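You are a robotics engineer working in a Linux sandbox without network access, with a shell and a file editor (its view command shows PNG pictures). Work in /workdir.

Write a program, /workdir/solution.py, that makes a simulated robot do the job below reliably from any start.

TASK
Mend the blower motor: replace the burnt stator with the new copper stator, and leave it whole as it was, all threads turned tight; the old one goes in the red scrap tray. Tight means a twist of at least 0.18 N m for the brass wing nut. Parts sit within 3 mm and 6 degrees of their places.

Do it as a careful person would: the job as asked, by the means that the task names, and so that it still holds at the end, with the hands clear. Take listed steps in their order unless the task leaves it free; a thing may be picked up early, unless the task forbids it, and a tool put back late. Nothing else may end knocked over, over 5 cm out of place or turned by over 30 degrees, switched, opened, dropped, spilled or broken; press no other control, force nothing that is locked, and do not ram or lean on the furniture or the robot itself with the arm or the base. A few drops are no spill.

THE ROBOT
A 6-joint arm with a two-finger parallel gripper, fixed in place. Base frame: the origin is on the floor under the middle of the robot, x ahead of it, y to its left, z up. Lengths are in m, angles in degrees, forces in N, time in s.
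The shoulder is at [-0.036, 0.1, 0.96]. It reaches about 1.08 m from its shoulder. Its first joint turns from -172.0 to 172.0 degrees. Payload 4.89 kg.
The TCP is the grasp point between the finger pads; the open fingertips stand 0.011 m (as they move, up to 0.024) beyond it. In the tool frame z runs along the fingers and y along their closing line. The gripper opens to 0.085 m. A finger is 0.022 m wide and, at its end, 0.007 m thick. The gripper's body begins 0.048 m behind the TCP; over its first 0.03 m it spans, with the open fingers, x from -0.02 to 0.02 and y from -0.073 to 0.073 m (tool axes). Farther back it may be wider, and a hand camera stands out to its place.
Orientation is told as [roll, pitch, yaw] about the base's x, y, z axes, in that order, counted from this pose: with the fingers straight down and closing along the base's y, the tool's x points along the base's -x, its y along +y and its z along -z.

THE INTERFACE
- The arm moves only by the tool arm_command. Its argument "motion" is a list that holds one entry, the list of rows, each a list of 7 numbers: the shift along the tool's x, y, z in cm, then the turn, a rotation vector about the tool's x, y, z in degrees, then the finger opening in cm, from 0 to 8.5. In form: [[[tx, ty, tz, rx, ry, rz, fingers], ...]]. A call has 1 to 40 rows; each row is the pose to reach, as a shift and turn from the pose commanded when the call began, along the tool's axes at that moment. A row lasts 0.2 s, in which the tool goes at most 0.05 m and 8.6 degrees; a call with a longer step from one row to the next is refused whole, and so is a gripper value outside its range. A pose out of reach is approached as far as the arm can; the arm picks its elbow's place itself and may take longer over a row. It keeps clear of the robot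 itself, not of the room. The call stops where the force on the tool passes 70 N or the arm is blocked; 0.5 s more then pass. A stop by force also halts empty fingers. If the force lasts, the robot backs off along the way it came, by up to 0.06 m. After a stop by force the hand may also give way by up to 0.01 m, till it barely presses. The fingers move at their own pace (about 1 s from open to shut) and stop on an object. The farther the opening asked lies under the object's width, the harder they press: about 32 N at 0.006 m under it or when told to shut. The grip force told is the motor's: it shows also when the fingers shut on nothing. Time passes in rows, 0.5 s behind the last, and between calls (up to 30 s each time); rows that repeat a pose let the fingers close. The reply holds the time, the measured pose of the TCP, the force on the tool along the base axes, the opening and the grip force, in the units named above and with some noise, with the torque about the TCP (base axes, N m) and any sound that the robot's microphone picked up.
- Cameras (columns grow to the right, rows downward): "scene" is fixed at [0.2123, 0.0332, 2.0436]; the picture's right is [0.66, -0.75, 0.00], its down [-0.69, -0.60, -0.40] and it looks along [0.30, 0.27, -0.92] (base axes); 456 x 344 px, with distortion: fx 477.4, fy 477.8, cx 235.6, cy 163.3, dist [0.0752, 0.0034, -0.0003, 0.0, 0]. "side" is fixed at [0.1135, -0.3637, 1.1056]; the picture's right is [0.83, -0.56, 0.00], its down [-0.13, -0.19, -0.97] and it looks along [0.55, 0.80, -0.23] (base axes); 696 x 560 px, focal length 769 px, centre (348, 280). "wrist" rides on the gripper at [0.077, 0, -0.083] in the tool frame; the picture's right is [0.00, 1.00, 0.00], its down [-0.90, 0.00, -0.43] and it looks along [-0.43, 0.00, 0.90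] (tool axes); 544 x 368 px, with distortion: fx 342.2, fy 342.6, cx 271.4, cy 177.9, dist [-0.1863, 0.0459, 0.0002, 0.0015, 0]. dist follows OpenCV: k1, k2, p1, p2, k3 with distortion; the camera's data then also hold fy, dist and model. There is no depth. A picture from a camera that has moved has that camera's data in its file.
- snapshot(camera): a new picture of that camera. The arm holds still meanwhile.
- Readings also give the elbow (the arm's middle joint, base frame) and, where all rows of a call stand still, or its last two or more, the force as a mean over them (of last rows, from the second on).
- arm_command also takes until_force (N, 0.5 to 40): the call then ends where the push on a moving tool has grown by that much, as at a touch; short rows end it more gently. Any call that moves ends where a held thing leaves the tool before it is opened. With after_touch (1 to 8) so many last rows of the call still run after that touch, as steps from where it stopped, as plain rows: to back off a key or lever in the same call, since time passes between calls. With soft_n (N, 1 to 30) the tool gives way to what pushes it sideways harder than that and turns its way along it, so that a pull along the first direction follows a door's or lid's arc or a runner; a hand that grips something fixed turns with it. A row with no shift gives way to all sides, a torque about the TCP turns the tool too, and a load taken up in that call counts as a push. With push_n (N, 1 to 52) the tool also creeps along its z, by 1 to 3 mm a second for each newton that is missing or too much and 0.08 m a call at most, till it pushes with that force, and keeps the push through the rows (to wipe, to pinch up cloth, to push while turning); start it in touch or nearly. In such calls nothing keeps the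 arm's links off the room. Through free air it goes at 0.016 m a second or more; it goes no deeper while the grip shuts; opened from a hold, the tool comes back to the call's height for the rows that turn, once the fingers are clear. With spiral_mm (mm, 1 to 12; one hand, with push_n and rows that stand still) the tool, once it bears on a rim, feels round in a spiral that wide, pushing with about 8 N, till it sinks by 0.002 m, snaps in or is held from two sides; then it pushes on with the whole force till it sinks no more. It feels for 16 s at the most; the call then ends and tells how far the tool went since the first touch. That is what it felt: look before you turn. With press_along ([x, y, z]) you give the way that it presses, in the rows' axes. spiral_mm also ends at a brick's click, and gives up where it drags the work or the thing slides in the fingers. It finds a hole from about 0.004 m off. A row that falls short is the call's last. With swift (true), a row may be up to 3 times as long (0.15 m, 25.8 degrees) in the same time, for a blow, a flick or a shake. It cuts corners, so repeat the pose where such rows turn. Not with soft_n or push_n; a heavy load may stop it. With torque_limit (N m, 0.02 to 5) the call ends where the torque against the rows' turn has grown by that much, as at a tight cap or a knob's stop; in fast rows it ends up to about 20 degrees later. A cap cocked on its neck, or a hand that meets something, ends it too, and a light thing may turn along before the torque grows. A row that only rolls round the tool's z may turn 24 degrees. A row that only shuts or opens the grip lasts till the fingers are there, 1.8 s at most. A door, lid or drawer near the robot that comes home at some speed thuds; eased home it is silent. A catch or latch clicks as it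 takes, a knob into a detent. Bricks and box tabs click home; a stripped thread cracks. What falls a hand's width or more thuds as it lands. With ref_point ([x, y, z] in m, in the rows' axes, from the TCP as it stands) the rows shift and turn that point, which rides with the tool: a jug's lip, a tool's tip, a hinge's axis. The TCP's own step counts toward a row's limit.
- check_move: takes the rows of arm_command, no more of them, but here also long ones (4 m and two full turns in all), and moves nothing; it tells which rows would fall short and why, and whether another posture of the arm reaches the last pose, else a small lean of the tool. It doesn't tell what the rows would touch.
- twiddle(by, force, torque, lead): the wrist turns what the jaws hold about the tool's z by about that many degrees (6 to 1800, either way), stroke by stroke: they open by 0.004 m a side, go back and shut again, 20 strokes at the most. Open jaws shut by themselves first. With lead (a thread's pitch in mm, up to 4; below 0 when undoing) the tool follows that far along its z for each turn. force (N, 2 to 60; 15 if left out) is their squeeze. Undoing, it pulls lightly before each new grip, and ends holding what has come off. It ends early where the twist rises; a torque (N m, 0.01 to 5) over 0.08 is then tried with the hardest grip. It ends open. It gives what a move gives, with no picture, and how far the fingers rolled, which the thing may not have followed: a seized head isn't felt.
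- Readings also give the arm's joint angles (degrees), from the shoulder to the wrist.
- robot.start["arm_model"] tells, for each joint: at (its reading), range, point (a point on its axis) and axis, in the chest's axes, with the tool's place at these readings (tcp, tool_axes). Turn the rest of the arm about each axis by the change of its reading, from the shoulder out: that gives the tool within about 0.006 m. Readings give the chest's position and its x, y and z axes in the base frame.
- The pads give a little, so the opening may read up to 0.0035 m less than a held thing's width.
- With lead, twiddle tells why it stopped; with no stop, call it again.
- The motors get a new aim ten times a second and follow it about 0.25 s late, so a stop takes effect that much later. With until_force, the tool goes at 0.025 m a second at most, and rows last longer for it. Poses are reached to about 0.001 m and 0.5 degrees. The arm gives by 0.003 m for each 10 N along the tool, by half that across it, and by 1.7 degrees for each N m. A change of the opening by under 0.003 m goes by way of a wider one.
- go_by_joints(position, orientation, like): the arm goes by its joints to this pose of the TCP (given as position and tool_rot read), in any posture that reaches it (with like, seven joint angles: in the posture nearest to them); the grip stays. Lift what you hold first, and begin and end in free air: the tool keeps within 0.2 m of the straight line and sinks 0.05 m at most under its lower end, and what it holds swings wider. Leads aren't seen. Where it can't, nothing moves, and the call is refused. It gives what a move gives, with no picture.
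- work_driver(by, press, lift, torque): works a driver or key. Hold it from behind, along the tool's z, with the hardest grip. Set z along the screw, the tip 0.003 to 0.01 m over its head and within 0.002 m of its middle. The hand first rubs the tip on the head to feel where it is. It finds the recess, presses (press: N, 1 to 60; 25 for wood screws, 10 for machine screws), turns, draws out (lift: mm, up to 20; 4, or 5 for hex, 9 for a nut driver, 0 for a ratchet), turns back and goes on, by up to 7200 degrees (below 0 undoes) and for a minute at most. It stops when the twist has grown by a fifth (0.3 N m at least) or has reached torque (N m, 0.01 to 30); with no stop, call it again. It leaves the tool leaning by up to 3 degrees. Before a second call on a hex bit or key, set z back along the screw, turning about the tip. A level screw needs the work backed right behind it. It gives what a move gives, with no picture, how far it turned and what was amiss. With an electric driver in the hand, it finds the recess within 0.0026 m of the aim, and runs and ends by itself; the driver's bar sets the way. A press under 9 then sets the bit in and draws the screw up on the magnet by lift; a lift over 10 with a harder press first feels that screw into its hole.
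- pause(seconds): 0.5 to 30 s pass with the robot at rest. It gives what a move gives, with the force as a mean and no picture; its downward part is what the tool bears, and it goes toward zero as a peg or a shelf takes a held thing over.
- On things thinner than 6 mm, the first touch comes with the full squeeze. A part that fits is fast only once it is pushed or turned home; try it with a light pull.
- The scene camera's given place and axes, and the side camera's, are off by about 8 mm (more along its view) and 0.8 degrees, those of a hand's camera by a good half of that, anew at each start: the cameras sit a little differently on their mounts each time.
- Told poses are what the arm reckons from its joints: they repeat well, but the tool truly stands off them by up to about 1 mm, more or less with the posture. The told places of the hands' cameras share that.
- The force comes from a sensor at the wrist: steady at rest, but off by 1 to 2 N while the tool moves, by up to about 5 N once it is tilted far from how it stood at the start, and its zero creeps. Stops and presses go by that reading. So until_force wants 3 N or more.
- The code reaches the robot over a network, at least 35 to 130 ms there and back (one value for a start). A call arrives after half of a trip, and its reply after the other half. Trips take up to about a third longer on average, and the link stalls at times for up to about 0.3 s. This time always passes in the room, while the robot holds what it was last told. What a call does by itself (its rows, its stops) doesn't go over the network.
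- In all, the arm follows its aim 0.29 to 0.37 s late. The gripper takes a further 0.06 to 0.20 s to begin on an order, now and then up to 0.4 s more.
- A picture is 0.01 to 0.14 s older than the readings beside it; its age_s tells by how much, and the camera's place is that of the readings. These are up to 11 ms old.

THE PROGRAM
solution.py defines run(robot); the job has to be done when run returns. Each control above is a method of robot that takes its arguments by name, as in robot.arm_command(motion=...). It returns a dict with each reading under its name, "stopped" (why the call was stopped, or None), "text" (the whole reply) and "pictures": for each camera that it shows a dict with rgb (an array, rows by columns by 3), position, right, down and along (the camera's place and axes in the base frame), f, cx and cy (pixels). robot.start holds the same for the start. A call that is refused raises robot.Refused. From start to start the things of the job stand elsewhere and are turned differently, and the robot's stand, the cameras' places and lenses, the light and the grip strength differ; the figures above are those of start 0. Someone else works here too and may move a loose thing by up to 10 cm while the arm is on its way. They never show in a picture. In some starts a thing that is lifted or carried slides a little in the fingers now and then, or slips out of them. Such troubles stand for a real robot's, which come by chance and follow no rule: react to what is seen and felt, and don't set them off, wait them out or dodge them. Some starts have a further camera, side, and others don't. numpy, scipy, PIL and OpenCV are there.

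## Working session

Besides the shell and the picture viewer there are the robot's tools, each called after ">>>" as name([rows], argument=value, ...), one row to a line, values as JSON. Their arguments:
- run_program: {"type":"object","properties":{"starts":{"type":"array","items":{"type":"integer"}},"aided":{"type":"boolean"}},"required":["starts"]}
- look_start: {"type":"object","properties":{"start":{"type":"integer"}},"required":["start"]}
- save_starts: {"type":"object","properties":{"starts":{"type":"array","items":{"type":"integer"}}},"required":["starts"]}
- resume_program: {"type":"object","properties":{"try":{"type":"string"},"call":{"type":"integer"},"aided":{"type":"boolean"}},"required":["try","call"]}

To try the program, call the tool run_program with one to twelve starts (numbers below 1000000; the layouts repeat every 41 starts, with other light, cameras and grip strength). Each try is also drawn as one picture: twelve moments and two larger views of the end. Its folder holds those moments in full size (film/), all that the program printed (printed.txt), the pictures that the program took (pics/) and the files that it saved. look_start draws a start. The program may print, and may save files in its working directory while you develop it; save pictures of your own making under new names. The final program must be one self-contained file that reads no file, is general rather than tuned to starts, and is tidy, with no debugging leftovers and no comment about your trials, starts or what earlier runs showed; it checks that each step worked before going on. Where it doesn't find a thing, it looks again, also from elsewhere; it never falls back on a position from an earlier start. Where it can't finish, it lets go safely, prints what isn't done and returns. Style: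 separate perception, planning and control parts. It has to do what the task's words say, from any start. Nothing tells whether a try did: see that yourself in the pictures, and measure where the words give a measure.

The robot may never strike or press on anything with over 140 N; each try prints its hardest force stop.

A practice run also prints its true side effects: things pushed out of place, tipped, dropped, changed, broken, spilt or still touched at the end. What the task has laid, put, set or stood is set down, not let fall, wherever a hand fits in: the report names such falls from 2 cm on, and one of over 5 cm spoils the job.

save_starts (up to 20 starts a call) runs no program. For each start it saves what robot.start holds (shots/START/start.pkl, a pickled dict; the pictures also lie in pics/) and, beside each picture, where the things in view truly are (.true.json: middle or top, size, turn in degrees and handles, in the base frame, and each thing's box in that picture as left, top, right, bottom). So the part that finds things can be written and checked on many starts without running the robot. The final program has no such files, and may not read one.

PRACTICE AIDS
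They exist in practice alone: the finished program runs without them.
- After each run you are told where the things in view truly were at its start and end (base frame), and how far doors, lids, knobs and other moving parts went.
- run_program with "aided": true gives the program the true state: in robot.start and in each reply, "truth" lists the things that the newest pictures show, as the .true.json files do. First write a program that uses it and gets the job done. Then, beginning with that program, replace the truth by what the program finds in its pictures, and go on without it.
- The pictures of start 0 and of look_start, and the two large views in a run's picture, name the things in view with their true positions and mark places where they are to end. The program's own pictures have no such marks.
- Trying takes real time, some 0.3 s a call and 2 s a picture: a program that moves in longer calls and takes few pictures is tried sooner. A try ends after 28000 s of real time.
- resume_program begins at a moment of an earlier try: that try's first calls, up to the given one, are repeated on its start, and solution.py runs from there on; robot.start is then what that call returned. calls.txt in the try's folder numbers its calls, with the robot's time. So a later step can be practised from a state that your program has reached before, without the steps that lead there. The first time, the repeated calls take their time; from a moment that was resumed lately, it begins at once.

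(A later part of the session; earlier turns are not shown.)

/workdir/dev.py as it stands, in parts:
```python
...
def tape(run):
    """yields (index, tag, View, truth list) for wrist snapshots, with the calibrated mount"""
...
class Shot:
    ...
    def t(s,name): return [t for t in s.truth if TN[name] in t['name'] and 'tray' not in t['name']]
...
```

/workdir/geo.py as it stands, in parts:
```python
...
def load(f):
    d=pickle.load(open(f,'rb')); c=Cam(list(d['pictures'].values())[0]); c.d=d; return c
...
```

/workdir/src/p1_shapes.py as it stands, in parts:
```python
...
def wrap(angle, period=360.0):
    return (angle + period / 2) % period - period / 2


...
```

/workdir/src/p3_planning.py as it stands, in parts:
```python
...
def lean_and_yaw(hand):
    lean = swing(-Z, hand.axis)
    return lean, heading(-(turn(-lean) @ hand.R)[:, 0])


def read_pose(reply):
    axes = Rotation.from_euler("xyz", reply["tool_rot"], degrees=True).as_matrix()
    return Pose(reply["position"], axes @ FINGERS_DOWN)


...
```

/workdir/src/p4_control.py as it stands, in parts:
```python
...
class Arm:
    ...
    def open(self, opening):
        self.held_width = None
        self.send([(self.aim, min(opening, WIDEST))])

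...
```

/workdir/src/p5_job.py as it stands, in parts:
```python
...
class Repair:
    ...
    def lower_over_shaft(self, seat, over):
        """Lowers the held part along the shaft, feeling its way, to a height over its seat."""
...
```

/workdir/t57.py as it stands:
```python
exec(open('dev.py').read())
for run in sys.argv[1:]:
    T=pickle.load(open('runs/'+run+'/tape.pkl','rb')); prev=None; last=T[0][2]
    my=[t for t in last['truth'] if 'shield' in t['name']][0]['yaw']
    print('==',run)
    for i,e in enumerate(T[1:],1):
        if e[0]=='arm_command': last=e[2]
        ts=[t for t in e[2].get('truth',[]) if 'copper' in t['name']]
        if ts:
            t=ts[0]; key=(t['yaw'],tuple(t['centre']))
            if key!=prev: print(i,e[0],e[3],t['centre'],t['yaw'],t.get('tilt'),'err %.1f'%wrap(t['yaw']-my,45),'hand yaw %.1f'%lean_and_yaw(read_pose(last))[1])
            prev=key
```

>>> run_program(starts=[95,105,106,107,108,109,110,111,70,94,99,68], aided=true)

```text
start 95: the program ran to its end; ended at 1000 s after 564 calls; force stops 0; side effects: none; picture: runs/042_start95/film.png
truly, at the start (base frame, m): new copper stator middle [0.859, 0.297, 0.754], turned 93.0 degrees; motor rotor middle [0.78, 0.43, 0.818], turned -90.0 degrees; motor end shield middle [0.78, 0.43, 0.821], turned -90.0 degrees; brass wing nut middle [0.78, 0.477, 0.837], turned -90.0 degrees; brass wing nut middle [0.78, 0.383, 0.837], turned -90.0 degrees; burnt stator middle [0.78, 0.43, 0.797], turned -90.0 degrees; motor scrap top [0.662, 0.241, 0.739], turned -75.0 degrees; red scrap tray middle [0.662, 0.241, 0.749], turned -75.0 degrees
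truly, at the end (base frame, m): new copper stator middle [0.78, 0.43, 0.797], turned 135.0 degrees; motor rotor middle [0.78, 0.43, 0.818], turned -90.0 degrees; motor end shield middle [0.78, 0.43, 0.821], turned -90.0 degrees; brass wing nut middle [0.78, 0.477, 0.837], turned 36.0 degrees; brass wing nut middle [0.78, 0.383, 0.837], turned -151.0 degrees; burnt stator middle [0.663, 0.241, 0.758], turned -105.0 degrees; motor scrap top [0.662, 0.241, 0.739], turned -75.0 degrees; blower motor leaflet middle [1.031, 0.512, 0.868], turned -93.0 degrees; rotor block middle [0.865, 0.595, 0.747], turned -90.0 degrees; red scrap tray middle [0.662, 0.241, 0.749], turned -75.0 degrees
fit the end shield: the end shield is not where it was; starting the step again
Done: the new stator is in, both nuts are tight and the old stator is in the tray.
calls 564 t 999.7 cpu 25

start 105: the program ran to its end; ended at 992 s after 559 calls; force stops 0; side effects: none; picture: runs/042_start105/film.png
truly, at the start (base frame, m): new copper stator middle [0.72, 0.382, 0.754], turned -71.0 degrees; motor rotor middle [0.68, 0.53, 0.818], turned -90.0 degrees; motor end shield middle [0.68, 0.53, 0.821], turned -90.0 degrees; brass wing nut middle [0.68, 0.577, 0.837], turned -90.0 degrees; brass wing nut middle [0.68, 0.483, 0.837], turned -90.0 degrees; burnt stator middle [0.68, 0.53, 0.797], turned -90.0 degrees; motor scrap top [0.699, 0.243, 0.739], turned -77.0 degrees; green lead middle [0.58, 0.035, 0.738]; red lead middle [0.579, -0.105, 0.738]; green plug middle [0.677, 0.009, 0.741], turned -90.0 degrees; red plug middle [0.677, -0.079, 0.741], turned -90.0 degrees; green plug middle [0.677, 0.061, 0.741], turned -90.0 degrees; red plug middle [0.677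, -0.131, 0.741], turned -90.0 degrees; red scrap tray middle [0.699, 0.243, 0.749], turned -77.0 degrees
truly, at the end (base frame, m): new copper stator middle [0.68, 0.53, 0.797], turned -43.0 degrees; motor rotor middle [0.68, 0.53, 0.818], turned -90.0 degrees; motor end shield middle [0.68, 0.53, 0.821], turned -90.0 degrees; brass wing nut middle [0.68, 0.577, 0.837], turned -130.0 degrees; brass wing nut middle [0.68, 0.483, 0.837], turned 43.0 degrees; burnt stator middle [0.699, 0.244, 0.758], turned -122.0 degrees; motor scrap top [0.699, 0.243, 0.739], turned -77.0 degrees; blower motor leaflet middle [0.925, 0.542, 0.868], turned -92.0 degrees; rotor block middle [0.765, 0.695, 0.747], turned -90.0 degrees; red scrap tray middle [0.699, 0.243, 0.749], turned -77.0 degrees
Done: the new stator is in, both nuts are tight and the old stator is in the tray.
calls 559 t 992.2 cpu 19

start 106: the program ran to its end; ended at 1038 s after 558 calls; force stops 0; side effects: none; picture: runs/042_start106/film.png
truly, at the start (base frame, m): new copper stator middle [0.801, 0.398, 0.754], turned -94.0 degrees; motor rotor middle [0.73, 0.53, 0.818], turned -90.0 degrees; motor end shield middle [0.73, 0.53, 0.821], turned -90.0 degrees; brass wing nut middle [0.73, 0.577, 0.837], turned -90.0 degrees; brass wing nut middle [0.73, 0.483, 0.837], turned -90.0 degrees; burnt stator middle [0.73, 0.53, 0.797], turned -90.0 degrees; motor scrap top [0.661, 0.376, 0.739], turned -116.0 degrees
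truly, at the end (base frame, m): new copper stator middle [0.73, 0.53, 0.797], turned -97.0 degrees; motor rotor middle [0.73, 0.53, 0.818], turned -91.0 degrees; motor end shield middle [0.73, 0.53, 0.821], turned -90.0 degrees; brass wing nut middle [0.73, 0.577, 0.837], turned 56.0 degrees; brass wing nut middle [0.73, 0.483, 0.837], turned -142.0 degrees; burnt stator middle [0.661, 0.377, 0.758], turned -115.0 degrees; motor scrap top [0.661, 0.376, 0.739], turned -116.0 degrees; blower motor leaflet middle [0.965, 0.556, 0.868], turned -90.0 degrees; red scrap tray middle [0.661, 0.376, 0.749], turned -116.0 degrees; rotor block middle [0.815, 0.695, 0.747], turned -90.0 degrees
fit the new stator: the new stator is not where it was; starting the step again
Done: the new stator is in, both nuts are tight and the old stator is in the tray.
calls 558 t 1037.7 cpu 19

start 107: the program ran to its end; ended at 986 s after 545 calls; force stops 0; side effects: none; picture: runs/042_start107/film.png
truly, at the start (base frame, m): new copper stator middle [0.738, 0.452, 0.754], turned -139.0 degrees; motor rotor middle [0.68, 0.58, 0.818], turned -90.0 degrees; motor end shield middle [0.68, 0.58, 0.821], turned -90.0 degrees; brass wing nut middle [0.68, 0.627, 0.837], turned -90.0 degrees; brass wing nut middle [0.68, 0.533, 0.837], turned -90.0 degrees; burnt stator middle [0.68, 0.58, 0.797], turned -90.0 degrees; motor scrap top [0.581, 0.307, 0.739], turned -115.0 degrees
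truly, at the end (base frame, m): new copper stator middle [0.68, 0.58, 0.797], turned -135.0 degrees; motor rotor middle [0.68, 0.58, 0.818], turned -90.0 degrees; motor end shield middle [0.68, 0.58, 0.821], turned -90.0 degrees; brass wing nut middle [0.68, 0.627, 0.837], turned 56.0 degrees; brass wing nut middle [0.68, 0.533, 0.837], turned -132.0 degrees; burnt stator middle [0.581, 0.307, 0.758], turned -115.0 degrees; motor scrap top [0.581, 0.307, 0.739], turned -115.0 degrees; blower motor leaflet middle [0.939, 0.553, 0.868], turned -89.0 degrees; rotor block middle [0.765, 0.745, 0.747], turned -90.0 degrees; red scrap tray middle [0.581, 0.307, 0.749], turned -115.0 degrees
Done: the new stator is in, both nuts are tight and the old stator is in the tray.
calls 545 t 986.4 cpu 18

start 108: the program ran to its end; ended at 1081 s after 574 calls; force stops 0; side effects: none; picture: runs/042_start108/film.png
truly, at the start (base frame, m): new copper stator middle [0.673, 0.456, 0.754], turned 65.0 degrees; motor rotor middle [0.73, 0.58, 0.818], turned -90.0 degrees; motor end shield middle [0.73, 0.58, 0.821], turned -90.0 degrees; brass wing nut middle [0.73, 0.627, 0.837], turned -90.0 degrees; brass wing nut middle [0.73, 0.533, 0.837], turned -90.0 degrees; burnt stator middle [0.73, 0.58, 0.797], turned -90.0 degrees; motor scrap top [0.726, 0.3, 0.739], turned -71.0 degrees
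truly, at the end (base frame, m): new copper stator middle [0.73, 0.58, 0.797], turned 90.0 degrees; motor rotor middle [0.73, 0.58, 0.818], turned -89.0 degrees; motor end shield middle [0.731, 0.581, 0.821], turned -90.0 degrees; brass wing nut middle [0.73, 0.627, 0.837], turned 57.0 degrees; brass wing nut middle [0.73, 0.533, 0.837], turned -134.0 degrees; burnt stator middle [0.722, 0.305, 0.758], turned -113.0 degrees; motor scrap top [0.723, 0.305, 0.739], turned -71.0 degrees; blower motor leaflet middle [0.98, 0.522, 0.868], turned -90.0 degrees; rotor block middle [0.815, 0.745, 0.747], turned -90.0 degrees; red scrap tray middle [0.723, 0.305, 0.749], turned -71.0 degrees
put the old stator in the tray: the part slipped out of the fingers; starting the step again
Done: the new stator is in, both nuts are tight and the old stator is in the tray.
calls 574 t 1080.8 cpu 20

start 109: the program ran to its end; ended at 1072 s after 558 calls; force stops 0; side effects: none; picture: runs/042_start109/film.png
truly, at the start (base frame, m): new copper stator middle [0.645, 0.457, 0.754], turned 69.0 degrees; motor rotor middle [0.68, 0.58, 0.818], turned -90.0 degrees; motor end shield middle [0.68, 0.58, 0.821], turned -90.0 degrees; brass wing nut middle [0.68, 0.627, 0.837], turned -90.0 degrees; brass wing nut middle [0.68, 0.533, 0.837], turned -90.0 degrees; burnt stator middle [0.68, 0.58, 0.797], turned -90.0 degrees; motor scrap top [0.617, 0.283, 0.739], turned -88.0 degrees; red scrap tray middle [0.617, 0.283, 0.749], turned -88.0 degrees
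truly, at the end (base frame, m): new copper stator middle [0.68, 0.58, 0.797], turned 90.0 degrees; motor rotor middle [0.68, 0.58, 0.818], turned -90.0 degrees; motor end shield middle [0.68, 0.58, 0.821], turned -90.0 degrees; brass wing nut middle [0.68, 0.627, 0.837], turned 50.0 degrees; brass wing nut middle [0.68, 0.533, 0.837], turned -138.0 degrees; burnt stator middle [0.617, 0.284, 0.758], turned -118.0 degrees; motor scrap top [0.617, 0.283, 0.739], turned -88.0 degrees; blower motor leaflet middle [0.93, 0.566, 0.868], turned -89.0 degrees; rotor block middle [0.765, 0.745, 0.747], turned -90.0 degrees; red scrap tray middle [0.617, 0.283, 0.749], turned -88.0 degrees
Done: the new stator is in, both nuts are tight and the old stator is in the tray.
calls 558 t 1071.7 cpu 19

start 110: the program ran to its end; ended at 1011 s after 544 calls; force stops 0; side effects: none; picture: runs/042_start110/film.png
truly, at the start (base frame, m): new copper stator middle [0.097, -0.583, 0.754], turned 15.0 degrees; motor rotor middle [0.29, -0.53, 0.818], turned -135.0 degrees; motor end shield middle [0.29, -0.53, 0.821], turned -135.0 degrees; brass wing nut middle [0.323, -0.497, 0.837], turned -135.0 degrees; brass wing nut middle [0.257, -0.564, 0.837], turned -135.0 degrees; burnt stator middle [0.29, -0.53, 0.797], turned -135.0 degrees; motor scrap top [0.148, -0.743, 0.739], turned 125.0 degrees; red scrap tray middle [0.148, -0.743, 0.749], turned 125.0 degrees; green lead middle [-0.131, -0.809, 0.738]; green plug middle [-0.044, -0.86, 0.741], turned -135.0 degrees
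truly, at the end (base frame, m): new copper stator middle [0.29, -0.53, 0.797], turned 43.0 degrees; motor rotor middle [0.29, -0.53, 0.818], turned -134.0 degrees; motor end shield middle [0.29, -0.53, 0.821], turned -135.0 degrees; brass wing nut middle [0.323, -0.497, 0.837], turned -55.0 degrees; brass wing nut middle [0.257, -0.564, 0.837], turned 115.0 degrees; burnt stator middle [0.147, -0.743, 0.758], turned -145.0 degrees; motor scrap top [0.148, -0.743, 0.739], turned 125.0 degrees; blower motor leaflet middle [0.497, -0.678, 0.868], turned -134.0 degrees; rotor block middle [0.467, -0.474, 0.747], turned -135.0 degrees; red scrap tray middle [0.148, -0.743, 0.749], turned 125.0 degrees
Done: the new stator is in, both nuts are tight and the old stator is in the tray.
calls 544 t 1010.6 cpu 20

start 111: the program ran to its end; ended at 1021 s after 562 calls; force stops 0; side effects: none; picture: runs/042_start111/film.png
truly, at the start (base frame, m): new copper stator middle [0.764, 0.392, 0.754], turned 104.0 degrees; motor rotor middle [0.73, 0.53, 0.818], turned -90.0 degrees; motor end shield middle [0.73, 0.53, 0.821], turned -90.0 degrees; brass wing nut middle [0.73, 0.577, 0.837], turned -90.0 degrees; brass wing nut middle [0.73, 0.483, 0.837], turned -90.0 degrees; burnt stator middle [0.73, 0.53, 0.797], turned -90.0 degrees; motor scrap top [0.731, 0.254, 0.739], turned -87.0 degrees
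truly, at the end (base frame, m): new copper stator middle [0.73, 0.53, 0.797], turned 135.0 degrees; motor rotor middle [0.73, 0.53, 0.818], turned -90.0 degrees; motor end shield middle [0.73, 0.529, 0.821], turned -90.0 degrees; brass wing nut middle [0.73, 0.577, 0.837], turned -124.0 degrees; brass wing nut middle [0.73, 0.483, 0.837], turned -134.0 degrees; burnt stator middle [0.731, 0.255, 0.758], turned -118.0 degrees; motor scrap top [0.731, 0.254, 0.739], turned -87.0 degrees; blower motor leaflet middle [0.968, 0.544, 0.868], turned -91.0 degrees; rotor block middle [0.815, 0.695, 0.747], turned -90.0 degrees; red scrap tray middle [0.731, 0.254, 0.749], turned -87.0 degrees
take the left nut off: the part slipped out of the fingers; starting the step again
fit the end shield: the end shield is not where it was; starting the step again
Done: the new stator is in, both nuts are tight and the old stator is in the tray.
calls 562 t 1021.4 cpu 30

start 70: the program ran to its end; ended at 1062 s after 567 calls; force stops 0; side effects: none; picture: runs/042_start70/film.png
truly, at the start (base frame, m): new copper stator middle [0.764, 0.392, 0.754], turned 104.0 degrees; motor rotor middle [0.73, 0.53, 0.818], turned -90.0 degrees; motor end shield middle [0.73, 0.53, 0.821], turned -90.0 degrees; brass wing nut middle [0.73, 0.577, 0.837], turned -90.0 degrees; brass wing nut middle [0.73, 0.483, 0.837], turned -90.0 degrees; burnt stator middle [0.73, 0.53, 0.797], turned -90.0 degrees; motor scrap top [0.731, 0.254, 0.739], turned -87.0 degrees
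truly, at the end (base frame, m): new copper stator middle [0.73, 0.53, 0.797], turned 137.0 degrees; motor rotor middle [0.73, 0.53, 0.818], turned -90.0 degrees; motor end shield middle [0.73, 0.53, 0.821], turned -90.0 degrees; brass wing nut middle [0.73, 0.577, 0.837], turned -127.0 degrees; brass wing nut middle [0.73, 0.483, 0.837], turned -141.0 degrees; burnt stator middle [0.732, 0.255, 0.758], turned -132.0 degrees; motor scrap top [0.731, 0.254, 0.739], turned -87.0 degrees; blower motor leaflet middle [0.968, 0.545, 0.868], turned -91.0 degrees; rotor block middle [0.815, 0.695, 0.747], turned -90.0 degrees; red scrap tray middle [0.731, 0.254, 0.749], turned -87.0 degrees
screw the left nut on: the left nut is not where it was; starting the step again
Done: the new stator is in, both nuts are tight and the old stator is in the tray.
calls 567 t 1061.7 cpu 21

start 94: the program ran to its end; ended at 1171 s after 627 calls; force stops 0; side effects: none; picture: runs/042_start94/film.png
truly, at the start (base frame, m): new copper stator middle [0.598, 0.369, 0.754], turned 165.0 degrees; motor rotor middle [0.68, 0.48, 0.818], turned -90.0 degrees; motor end shield middle [0.68, 0.48, 0.821], turned -90.0 degrees; brass wing nut middle [0.68, 0.527, 0.837], turned -90.0 degrees; brass wing nut middle [0.68, 0.433, 0.837], turned -90.0 degrees; burnt stator middle [0.68, 0.48, 0.797], turned -90.0 degrees; motor scrap top [0.695, 0.19, 0.739], turned -81.0 degrees; red scrap tray middle [0.695, 0.19, 0.749], turned -81.0 degrees; green lead middle [0.58, -0.015, 0.738]
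truly, at the end (base frame, m): new copper stator middle [0.68, 0.48, 0.797], turned 180.0 degrees; motor rotor middle [0.68, 0.48, 0.818], turned -90.0 degrees; motor end shield middle [0.68, 0.48, 0.821], turned -90.0 degrees; brass wing nut middle [0.68, 0.527, 0.837], turned -137.0 degrees; brass wing nut middle [0.68, 0.433, 0.837], turned -143.0 degrees; burnt stator middle [0.695, 0.19, 0.758], turned -127.0 degrees; motor scrap top [0.695, 0.19, 0.739], turned -81.0 degrees; blower motor leaflet middle [0.941, 0.468, 0.868], turned -91.0 degrees; rotor block middle [0.765, 0.645, 0.747], turned -90.0 degrees; red scrap tray middle [0.695, 0.19, 0.749], turned -81.0 degrees
take the end shield off: the part slipped out of the fingers; starting the step again
screw the left nut on: the part slipped out of the fingers; starting the step again
screw the left nut on: the part slipped out of the fingers; starting the step again
Done: the new stator is in, both nuts are tight and the old stator is in the tray.
calls 627 t 1171.0 cpu 34

start 99: the program ran to its end; ended at 1009 s after 539 calls; force stops 0; side effects: none; picture: runs/042_start99/film.png
truly, at the start (base frame, m): new copper stator middle [0.603, 0.293, 0.754], turned 122.0 degrees; motor rotor middle [0.68, 0.43, 0.818], turned -90.0 degrees; motor end shield middle [0.68, 0.43, 0.821], turned -90.0 degrees; brass wing nut middle [0.68, 0.477, 0.837], turned -90.0 degrees; brass wing nut middle [0.68, 0.383, 0.837], turned -90.0 degrees; burnt stator middle [0.68, 0.43, 0.797], turned -90.0 degrees; motor scrap top [0.737, 0.254, 0.739], turned -97.0 degrees
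truly, at the end (base frame, m): new copper stator middle [0.68, 0.43, 0.797], turned 139.0 degrees; motor rotor middle [0.68, 0.43, 0.818], turned -90.0 degrees; motor end shield middle [0.68, 0.43, 0.821], turned -90.0 degrees; brass wing nut middle [0.68, 0.477, 0.837], turned 47.0 degrees; brass wing nut middle [0.68, 0.383, 0.837], turned -138.0 degrees; burnt stator middle [0.738, 0.254, 0.758], turned -127.0 degrees; motor scrap top [0.737, 0.254, 0.739], turned -97.0 degrees; blower motor leaflet middle [0.924, 0.419, 0.868], turned -89.0 degrees; rotor block middle [0.765, 0.595, 0.747], turned -90.0 degrees; red scrap tray middle [0.737, 0.254, 0.749], turned -97.0 degrees
Done: the new stator is in, both nuts are tight and the old stator is in the tray.
calls 539 t 1008.5 cpu 19

start 68: the program ran to its end; ended at 1077 s after 574 calls; force stops 0; side effects: none; picture: runs/042_start68/film.png
truly, at the start (base frame, m): new copper stator middle [0.645, 0.457, 0.754], turned 69.0 degrees; motor rotor middle [0.68, 0.58, 0.818], turned -90.0 degrees; motor end shield middle [0.68, 0.58, 0.821], turned -90.0 degrees; brass wing nut middle [0.68, 0.627, 0.837], turned -90.0 degrees; brass wing nut middle [0.68, 0.533, 0.837], turned -90.0 degrees; burnt stator middle [0.68, 0.58, 0.797], turned -90.0 degrees; motor scrap top [0.617, 0.283, 0.739], turned -88.0 degrees; green lead middle [0.58, 0.085, 0.738]; red scrap tray middle [0.617, 0.283, 0.749], turned -88.0 degrees; green plug middle [0.677, 0.111, 0.741], turned -90.0 degrees; green plug middle [0.677, 0.059, 0.741], turned -90.0 degrees; red lead middle [0.579, -0.055, 0.738]; red plug middle [0.677, -0.029, 0.741], turned -90.0 degrees
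truly, at the end (base frame, m): new copper stator middle [0.68, 0.58, 0.797], turned 93.0 degrees; motor rotor middle [0.68, 0.58, 0.818], turned -90.0 degrees; motor end shield middle [0.68, 0.58, 0.821], turned -91.0 degrees; brass wing nut middle [0.68, 0.627, 0.837], turned 57.0 degrees; brass wing nut middle [0.68, 0.533, 0.837], turned -128.0 degrees; burnt stator middle [0.618, 0.279, 0.758], turned -120.0 degrees; motor scrap top [0.618, 0.28, 0.739], turned -88.0 degrees; blower motor leaflet middle [0.93, 0.566, 0.868], turned -89.0 degrees; rotor block middle [0.765, 0.745, 0.747], turned -90.0 degrees
put the old stator in the tray: the part slipped out of the fingers; starting the step again
Done: the new stator is in, both nuts are tight and the old stator is in the tray.
calls 574 t 1076.9 cpu 19
```

```bash
cd /workdir; python3 t57.py 042_start106 042_start99 042_start68 042_start110 | cut -c1-150 | grep -v "pick\.\|survey\|carry"; for s in 106 99; do sed -n '/TOOK new/,/PRESS new/p' runs/042_start$s/log.txt | cut -c1-200 | tail -12; done; grep -h "PHASE 1" runs/042_*/log.txt | awk '{printf "%s ",$NF}'
```

```text
== 042_start106
158 arm_command take.grip.open [0.8, 0.327, 0.754] -98.0 0 err -8.0 hand yaw 21.5
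162 snapshot fit_new_stator.lower_over_shaft.look_at_load [0.73, 0.531, 0.898] -90.0 0 err 0.0 hand yaw 30.0
163 arm_command fit_new_stator.lower_over_shaft.move [0.73, 0.53, 0.897] -90.0 1 err 0.0 hand yaw 30.0
164 arm_command fit_new_stator.lower_over_shaft.feel [0.73, 0.53, 0.807] -90.0 1 err 0.0 hand yaw 30.0
165 arm_command lower_over_shaft.let_go.open [0.73, 0.53, 0.797] -97.0 0 err -7.0 hand yaw 30.0
== 042_start99
148 arm_command fit_new_stator.lower_over_shaft.move [0.68, 0.43, 0.898] 137.0 1 err 2.0 hand yaw 32.2
149 arm_command fit_new_stator.lower_over_shaft.feel [0.68, 0.43, 0.801] 139.0 1 err 4.0 hand yaw 32.1
150 arm_command lower_over_shaft.let_go.open [0.68, 0.43, 0.797] 139.0 0 err 4.0 hand yaw 32.1
== 042_start68
171 arm_command take.grip.open [0.645, 0.456, 0.754] 69.0 0 err -21.0 hand yaw 21.4
176 arm_command fit_new_stator.lower_over_shaft.move [0.681, 0.579, 0.897] 90.0 1 err 0.0 hand yaw 42.4
177 arm_command fit_new_stator.lower_over_shaft.move [0.68, 0.581, 0.897] 90.0 1 err 0.0 hand yaw 42.4
178 arm_command fit_new_stator.lower_over_shaft.move [0.681, 0.579, 0.898] 90.0 1 err 0.0 hand yaw 42.4
179 arm_command fit_new_stator.lower_over_shaft.feel [0.68, 0.58, 0.801] 93.0 1 err 3.0 hand yaw 42.4
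180 arm_command lower_over_shaft.let_go.open [0.68, 0.58, 0.797] 93.0 0 err 3.0 hand yaw 42.4
== 042_start110
145 arm_command take.grip.open [0.096, -0.583, 0.754] 14.0 0 err 14.0 hand yaw -105.6
150 arm_command fit_new_stator.lower_over_shaft.move [0.29, -0.53, 0.898] 44.0 1 err -1.0 hand yaw -76.2
151 arm_command fit_new_stator.lower_over_shaft.feel [0.29, -0.53, 0.808] 44.0 1 err -1.0 hand yaw -76.1
152 arm_command lower_over_shaft.let_go.open [0.29, -0.53, 0.797] 43.0 0 err -2.0 hand yaw -76.2
  162 snap wrist fit_new_stator.lower_over_shaft.look_at_load
JUDGE 162 new stator ov 0.75 ed 0.52 err [ 0.7  0.1 -0.4] tilt 2/0 dyaw -0.0
PHASE 1 err [ 0.7  0.1 -0.4] tilt 2/0 dyaw 0.0
LOAD new stator [-0.97  0.29 -0.87] [ 0.  -1.8 -0. ]
  163 t402 fit_new_stator.lower_over_shaft.move 2  0.7302 0.5305 0.9109 | 0.1 1.7 30.0 F -0.1 -0.1 -4.4 Tz 0.0 w 0.0728 24.0  
  164 t410 fit_new_stator.lower_over_shaft.feel 38 until=4 0.7306 0.5307 0.8211 | 0.1 1.6 30.0 F 0.2 -0.4 -4.5 Tz 0.01 w 0.0728 24.8  
  165 t411 lower_over_shaft.let_go.open 1  0.7306 0.5307 0.8212 | 0.1 1.6 30.0 F 0.62 -0.17 -0.73 Tz 0.0 w 0.0853 0.0  
  166 t413 lower_over_shaft.let_go.move 8  0.7322 0.5315 0.8886 | 0.1 1.6 30.0 F 0.5 0.4 -0.4 Tz -0.01 w 0.0853 0.0  
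  167 t415 check_seat.press_home.move 6  0.7302 0.5305 0.8522 | 0.0 0.1 30.0 F 0.7 0.6 0.2 Tz 0.0 w 0.0484 0.1  
  168 t420 check_seat.press_home.feel 16 until=12 0.7303 0.5304 0.8368 | 0.0 0.1 30.0 F 0.6 -0.3 1.2 Tz 0.01 w 0.0484 0.1 stopped in row 16: the force on the tool changed by as much as was asked; the 
  169 t422 check_seat.press_home.move 7  0.7302 0.5303 0.897 | 0.0 0.1 30.0 F 0.0 -0.4 -0.3 Tz -0.01 w 0.0484 0.0  
PRESS new stator -0.18
  147 snap wrist fit_new_stator.lower_over_shaft.look_at_load
JUDGE 147 new stator ov 0.81 ed 0.51 err [ 0.5 -0.3  0.3] tilt 1/0 dyaw -0.0
PHASE 1 err [ 0.5 -0.3  0.3] tilt 1/0 dyaw -2.0
LOAD new stator [-0.72 -0.22 -0.76] [-0.  -1.2  2. ]
  148 t380 fit_new_stator.lower_over_shaft.move 2  0.6803 0.4298 0.9115 | -0.1 1.2 32.2 F 0.4 -0.2 -4.0 Tz 0.01 w 0.0729 28.1  
  149 t389 fit_new_stator.lower_over_shaft.feel 38 until=4 0.6801 0.4302 0.8214 | -0.1 1.2 32.1 F 0.6 -0.1 -4.4 Tz 0.01 w 0.0723 33.6  
  150 t390 lower_over_shaft.let_go.open 1  0.6802 0.4302 0.8215 | -0.1 1.2 32.1 F 0.66 -0.18 -1.11 Tz 0.0 w 0.0852 0.1  
  151 t392 lower_over_shaft.let_go.move 8  0.6809 0.4306 0.8885 | -0.1 1.2 32.1 F 0.9 -0.5 -0.4 Tz -0.04 w 0.0852 0.0  
  152 t394 check_seat.press_home.move 6  0.6803 0.4299 0.8519 | 0.1 0.1 32.1 F 0.2 -0.6 -0.1 Tz 0.0 w 0.0483 0.0  
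  153 t398 check_seat.press_home.feel 16 until=12 0.6806 0.4299 0.8373 | 0.1 0.2 32.1 F 0.7 -0.1 1.6 Tz 0.0 w 0.0483 0.0 stopped in row 16: the force on the tool changed by as much as was asked; the c
  154 t400 check_seat.press_home.move 7  0.6804 0.4298 0.8967 | 0.1 0.1 32.1 F 0.4 0.1 -0.1 Tz -0.03 w 0.0483 0.2  
PRESS new stator -0.08
-1.3 0.0 -0.2 -1.1 -0.0 0.6 -1.2 0.2 -0.9 1.3 0.6 -2.0 
```

```bash
cd /workdir && cat > t68.py <<'EOF'
exec(open('dev.py').read())
import collections
R=[]
for run in sorted(glob.glob('runs/04[01]_start*')):
    T=pickle.load(open(run+'/tape.pkl','rb'))
    cu=lambda r:[t for t in r.get('truth',[]) if 'copper' in t['name']]
    for i,e in enumerate(T[:-8]):
        if e[0]=='arm_command' and e[3].endswith('grip.open') and cu(T[i-1][2]) and cu(T[i+1][2]) and T[i+1][2]['width']>0.07:
            hy=lean_and_yaw(read_pose(e[2]))[1]
            R.append((hy-cu(T[i-1][2])[0]['yaw'],hy-cu(T[i+1][2])[0]['yaw'],T[i+1][2]['width']))
R=np.array(R); print(len(R)); d=wrap(R[:,1]-R[:,0])
print('turn at grip',np.percentile(abs(d),[50,90,99,100]).round(1))
for n in (8,12,16,18,20,24,32,36): print(n,abs(np.exp(1j*n*np.radians(R[:,0])).mean()).round(2),abs(np.exp(1j*n*np.radians(R[:,1])).mean()).round(2),np.round(np.mean(d*np.sin(n*np.radians(R[:,0]))),2),np.round(np.mean((R[:,2]-R[:,2].mean())*1000*np.cos(n*np.radians(R[:,1]))),3))
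for run in sorted(glob.glob('runs/042_start*')):
    T=pickle.load(open(run+'/tape.pkl','rb')); my=[t for t in T[0][2]['truth'] if 'shield' in t['name']][0]['yaw']
    i=[i for i,e in enumerate(T) if i and e[3].endswith('fit_new_stator.lower_over_shaft.feel')][-1]
    print(run[5:],[(cu(T[k][2])[0]['centre'][2],round(wrap(cu(T[k][2])[0]['yaw']-my,45))) for k in (i-1,i,i+1,i+5)],'w',T[i-1][2]['width'],T[i][2]['width'],'F',T[i-1][2]['finger_force'],T[i][2]['finger_force'],'tilt',round(180-read_pose(T[i][2]).tilt,1))
EOF
python3 t68.py
```

```text
788
turn at grip [0. 0. 1. 3.]
8 0.37 0.37 0.02 0.051
12 0.66 0.66 -0.02 0.022
16 0.14 0.13 0.02 0.008
18 0.2 0.2 -0.01 -0.035
20 0.44 0.45 -0.03 -0.061
24 0.34 0.33 0.03 -0.004
32 0.58 0.59 0.03 0.053
36 0.1 0.09 -0.02 -0.002
042_start105 [(0.897, 1), (0.806, 1), (0.797, 2), (0.797, 2)] w 0.0728 0.0728 F 29.3 29.2 tilt 1.0
042_start106 [(0.897, 0), (0.807, 0), (0.797, -7), (0.797, -7)] w 0.0728 0.0728 F 24.0 24.8 tilt 1.6
042_start107 [(0.897, 0), (0.807, 1), (0.797, -1), (0.797, 0)] w 0.0724 0.0724 F 24.8 25.0 tilt 0.8
042_start108 [(0.897, 1), (0.807, 0), (0.797, 0), (0.797, 0)] w 0.0728 0.0728 F 26.0 26.3 tilt 1.1
042_start109 [(0.897, 0), (0.807, 0), (0.797, 0), (0.797, 0)] w 0.0729 0.0729 F 24.0 23.4 tilt 0.6
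042_start110 [(0.898, -1), (0.808, -1), (0.797, -2), (0.797, -2)] w 0.0729 0.0729 F 28.8 28.2 tilt 1.0
042_start111 [(0.897, 1), (0.807, 1), (0.797, 0), (0.797, 0)] w 0.0727 0.0727 F 33.0 33.6 tilt 0.9
042_start68 [(0.898, 0), (0.801, 3), (0.797, 3), (0.797, 3)] w 0.0729 0.0725 F 23.0 22.6 tilt 0.6
042_start70 [(0.897, 1), (0.807, 1), (0.797, 2), (0.797, 2)] w 0.0728 0.0728 F 28.6 28.8 tilt 1.2
042_start94 [(0.897, -1), (0.807, -1), (0.797, 0), (0.797, 0)] w 0.0728 0.0728 F 23.0 23.2 tilt 0.8
042_start95 [(0.897, -1), (0.808, -1), (0.797, 0), (0.797, 0)] w 0.0728 0.0728 F 37.9 36.9 tilt 0.9
042_start99 [(0.898, 2), (0.801, 4), (0.797, 4), (0.797, 4)] w 0.0729 0.0723 F 28.1 33.6 tilt 1.2
```

```bash
cd /workdir; ls; wc -l src/*; cat build.sh
```

```text
__pycache__
build.sh
cal0.py
cal1.py
cfg.py
dbg.py
dev.py
drops.py
e1.py
e2.py
e3.py
e4.py
e5.py
e6.py
ed.py
ex1.py
ex10.py
ex11.py
ex2.py
ex3.py
ex4.py
ex5.py
ex6.py
ex7.py
ex8.py
ex9.py
exA.py
exB.py
exC.py
exD.py
exG.py
exH.py
exR.py
exS.py
exT.py
exU.py
geo.py
lib0.py
lint.py
pics
pk.py
reach.py
replay.py
rk.sh
runs
sheet.py
shots
solution.py
src
src_bak1
src_bak2
src_bak3
src_bak4
src_bak5
src_bak6
src_bak7
src_bak8
src_bak9
st0.py
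start0
t1.py
t10.py
t11.py
t12.py
t13.py
t14.py
t15.py
t16.py
t17.py
t18.py
t19.py
t2.py
t20.py
t21.py
t22.py
t23.py
t24.py
t25.py
t26.py
t27.py
t28.py
t29.py
t3.py
t30.py
t31.py
t32.py
t33.py
t34.py
t35.py
t36.py
t37.py
t38.py
t39.py
t4.py
t40.py
t41.py
t42.py
t43.py
t44.py
t45.py
t46.py
t47.py
t48.py
t49.py
t5.py
t50.py
t51.py
t52.py
t53.py
t54.py
t55.py
t56.py
t57.py
t58.py
t59.py
t6.py
t60.py
t61.py
t62.py
t63.py
t64.py
t65.py
t66.py
t67.py
t68.py
t7.py
t8.py
t9.py
tab.py
tk.py
v
  391 src/p1_shapes.py
  501 src/p2_perception.py
  505 src/p3_planning.py
  519 src/p4_control.py
  231 src/p5_job.py
 2147 total
#!/bin/sh
cd /workdir; cat src/p[0-9]_*.py "$@" > solution.py; python3 -m py_compile solution.py && wc -l solution.py
```

```bash
cd /workdir; cat src/p5*
```

```text
# ======================================================================================
# The job
# ======================================================================================

class Repair:
    """The steps of the repair; each of them can be started afresh after an upset."""

    ATTEMPTS = 12

    def __init__(self, robot):
        self.arm = Arm(robot)
        self.lookout = Lookout(self.arm)
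        self.handler = Handler(self.arm, self.lookout)
        self.turners = {}
        self.height_felt = False

    @property
    def place(self):
        return self.lookout.place

    def steps(self):
        return [("find the motor, the tray and the new stator", self.lookout.survey),
                *((f"take the {name} off", partial(self.take_nut_off, name)) for name in NUTS),
                ("take the end shield off", self.take_shield_off),
                ("put the old stator in the tray", self.scrap_old_stator),
                ("fit the new stator", self.fit_new_stator),
                ("fit the end shield", self.fit_shield),
                *((f"screw the {name} on", partial(self.fit_nut, name)) for name in NUTS),
                ("tighten the nuts", self.tighten_nuts),
                ("check the finished work", self.inspect)]

    def persist(self, title, step):
        for attempt in range(self.ATTEMPTS):
            try:
                if attempt:
                    self.handler.recover()
                return step()
            except Upset as upset:
                print(f"{title}: {upset}; starting the step again")
                self.turners.clear()
        raise Stuck("the same step goes wrong again and again")

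    def locate_if_loose(self, name):
        if name not in self.place.seated:
            self.lookout.locate(name)

    def reach_nut(self, name):
        """Puts the fingers astride the wings of a nut that was seen on its stud."""
        pose, stud = self.place.bodies[name].pose, self.place.seat(name).p
        turner = self.turners[name] = NutTurner(self.arm, stud, pose.yaw, pose.p[2] - stud[2])
        self.lookout.go(turner.clear(), turner.STRADDLE)
        turner.find_hub(0.006 if self.height_felt else 0.018)
        return turner

    def take_nut_off(self, name):
        place, handler = self.place, self.handler
        self.lookout.locate(name)
        if not place.is_on_stud(name):
            return handler.put_aside(name)
        turner = self.reach_nut(name)
        if not self.height_felt:
            self.height_felt = True
            self.lookout.calibrate(place.level + turner.rise)
            turner.stud, turner.rise = place.seat(name).p, 0.0
        turner.undo()
        handler.take(name, WING_GRASPS[0])
        handler.lift()
        handler.park()

    def take_shield_off(self):
        self.locate_if_loose("end shield")
        self.handler.put_aside("end shield")

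    def scrap_old_stator(self):
        place, handler, lookout, name = self.place, self.handler, self.lookout, "old stator"
        lookout.locate("tray")
        self.locate_if_loose(name)
        if place.is_in_tray(name) and not place.fitting_grasp(name):
            return
        handler.fetch(name)
        floor = place.bodies["tray"].pose.raised(TRAY_FLOOR)
        hand = place.placing(handler.load, [floor.turned(yaw * Z) for yaw in range(0, 360, 15)],
                             handler.grasp.opening)
        if hand is None:
            raise Upset("the hand has no room in the tray")
        handler.carry(hand.raised(TRAVEL_HEIGHT))
        lookout.confirm("tray", handler.part)
        if not handler.set_down(hand):
            raise Upset("something is in the way in the tray")
        lookout.locate(name)
        if not place.is_in_tray(name):
            raise Upset("the old stator is not in the tray")

    def lower_over_shaft(self, seat, over):
        """Lowers the held part along the shaft, feeling its way, to a height over its seat."""
        arm, handler = self.arm, self.handler
        above = seat.raised(self.place.level + SHAFT_TOP + OVER_POSTS - seat.p[2])
        handler.carry(above @ handler.load.pose.inverse)
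        handler.look_at_load()
        arm.move(above @ handler.load.pose.inverse, within=EXACT)
        height = (seat @ handler.load.pose.inverse).p[2] + over
        for _ in range(4):
            arm.feel(arm.aim.raised(height - arm.aim.p[2]), force=4, pace=0.0025)
            if arm.pose.p[2] < height + 0.002 or arm.feel_round(0.003, 8) < 0.0015:
                break
        if arm.pose.p[2] > height + 0.008:
            raise Upset("the part does not go down to its seat")
        handler.let_go()

    def check_seat(self, name, top, opening):
        if abs(self.handler.press_home(name, top, opening)) > 0.0018:
            raise Upset(f"the {name} does not sit right")
        self.place.note_seated(name)

    def fit_new_stator(self):
        """The palm would meet the shaft, so the stator slides the last bit down the rotor."""
        place, handler, name, over = self.place, self.handler, "new stator", CORE_DEPTH - 0.001
        self.lookout.locate(name)
        handler.fetch(name)
        seats = [place.seat(name).raised(over + 0.002).turned(yaw * Z) for yaw in range(0, 360, 45)]
        hand = place.placing(handler.load, seats, WIDEST)
        if hand is None:
            raise Upset("the hand has no room at the motor")
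        self.lower_over_shaft((hand @ handler.load.pose).raised(-over - 0.002), over)
        self.check_seat(name, STATOR_HEIGHT, 0.048)

    def fit_shield(self):
        place, handler, name = self.place, self.handler, "end shield"
        self.lookout.locate(name)
        handler.fetch(name)
        seat = place.seat(name)
        if not self.arm.kinematics.reaches(seat @ handler.load.pose.inverse):
            seat = seat.turned(180 * Z)
        self.lower_over_shaft(seat, -0.001)
        self.check_seat(name, SHIELD_FACE, 0.045)

    def start_nut(self, name):
        """Lowers the held nut onto its stud, down to where the thread begins."""
        arm, handler, stud = self.arm, self.handler, self.place.seat(name).p
        turner = NutTurner(arm, stud, arm.kinematics.swivel(stud) + 60, THREAD_LENGTH)
        handler.carry(turner.hand(lift=0.02))
        handler.look_at_load()
        held = (turner.hand() @ handler.load.pose).p
        goal = turner.hand().shifted(stud + THREAD_LENGTH * Z - held)
        arm.move(arm.kinematics.within_reach(goal.raised(0.011), 0), within=EXACT)
        arm.feel(goal.raised(-0.002), force=3, pace=0.0012)
        for _ in range(2):
            if arm.pose.p[2] > goal.p[2] + 0.003:
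                arm.feel_round(0.004, 6)
        if arm.pose.p[2] > goal.p[2] + 0.0055:
            raise Upset("the nut does not go onto its stud")
        self.place.note(name, handler.part.pose)
        handler.name = handler.load = None
        arm.open(turner.STRADDLE)
        turner.find_hub()
        if abs(turner.rise - THREAD_LENGTH) > 0.002:
            raise Upset("the nut does not sit on the thread")
        turner.rise = THREAD_LENGTH
        self.turners[name] = turner
        return turner

    def fit_nut(self, name):
        self.lookout.locate(name)
        if self.place.is_on_stud(name):
            turner = self.reach_nut(name)
        else:
            self.handler.fetch(name)
            turner = self.start_nut(name)
        turner.run_down()
        turner.withdraw()
        self.place.note_seated(name)

    def return_to_nut(self, name):
        if name not in self.turners:
            self.lookout.locate(name)
            return self.reach_nut(name)
        turner = self.turners[name]
        self.lookout.go(turner.clear(), 0.02)
        self.arm.move(turner.hand(lift=0.01), within=EXACT)
        if self.arm.feel(turner.hand(), pace=0.003):
            raise Upset("the fingers met the nut")
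        return turner

    def tighten_nuts(self):
        """By turns and a little at a time, so that the shield stays level."""
        tight_in_a_row = 0
        for name in list(NUTS) * 12:
            turner = self.return_to_nut(name)
            tight_in_a_row = tight_in_a_row + 1 if turner.tighten(60) else 0
            turner.withdraw()
            if tight_in_a_row > len(NUTS):
                return
        raise Stuck("the nuts do not get tight")

    def inspect(self):
        place, lookout = self.place, self.lookout
        for name in ("tray", "old stator"):
            lookout.locate(name)
        if not place.is_in_tray("old stator"):
            self.scrap_old_stator()
        lookout.locate("end shield")
        shield, seat = place.bodies["end shield"].pose, place.seat("end shield")
        if np.linalg.norm(shield.p - seat.p) > 0.003 or shield.tilt > 4:
            raise Stuck("the end shield is not in its place")

    def stand_clear(self):
        """Puts down what the hand holds and raises it."""
        arm = self.arm
        try:
            self.handler.recover()
        except (Stuck, Upset):
            if arm.held_width:
                arm.feel(arm.aim.raised(-0.2), force=3, pace=0.005)
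                arm.open(arm.width + 0.012)
        arm.feel(arm.kinematics.within_reach(arm.aim.raised(0.08)), force=20, pace=0.005)


def run(robot):
    repair = Repair(robot)
    steps = repair.steps()
    try:
        while steps:
            repair.persist(*steps[0])
            steps.pop(0)
        print("Done: the new stator is in, both nuts are tight and the old stator is in the tray.")
    except Exception as trouble:  # whatever it is, the hand must still let go safely
        print(f"Stopping: {trouble}. Not done: {'; '.join(title for title, _ in steps)}.")
    with suppress(Upset):
        repair.stand_clear()
```

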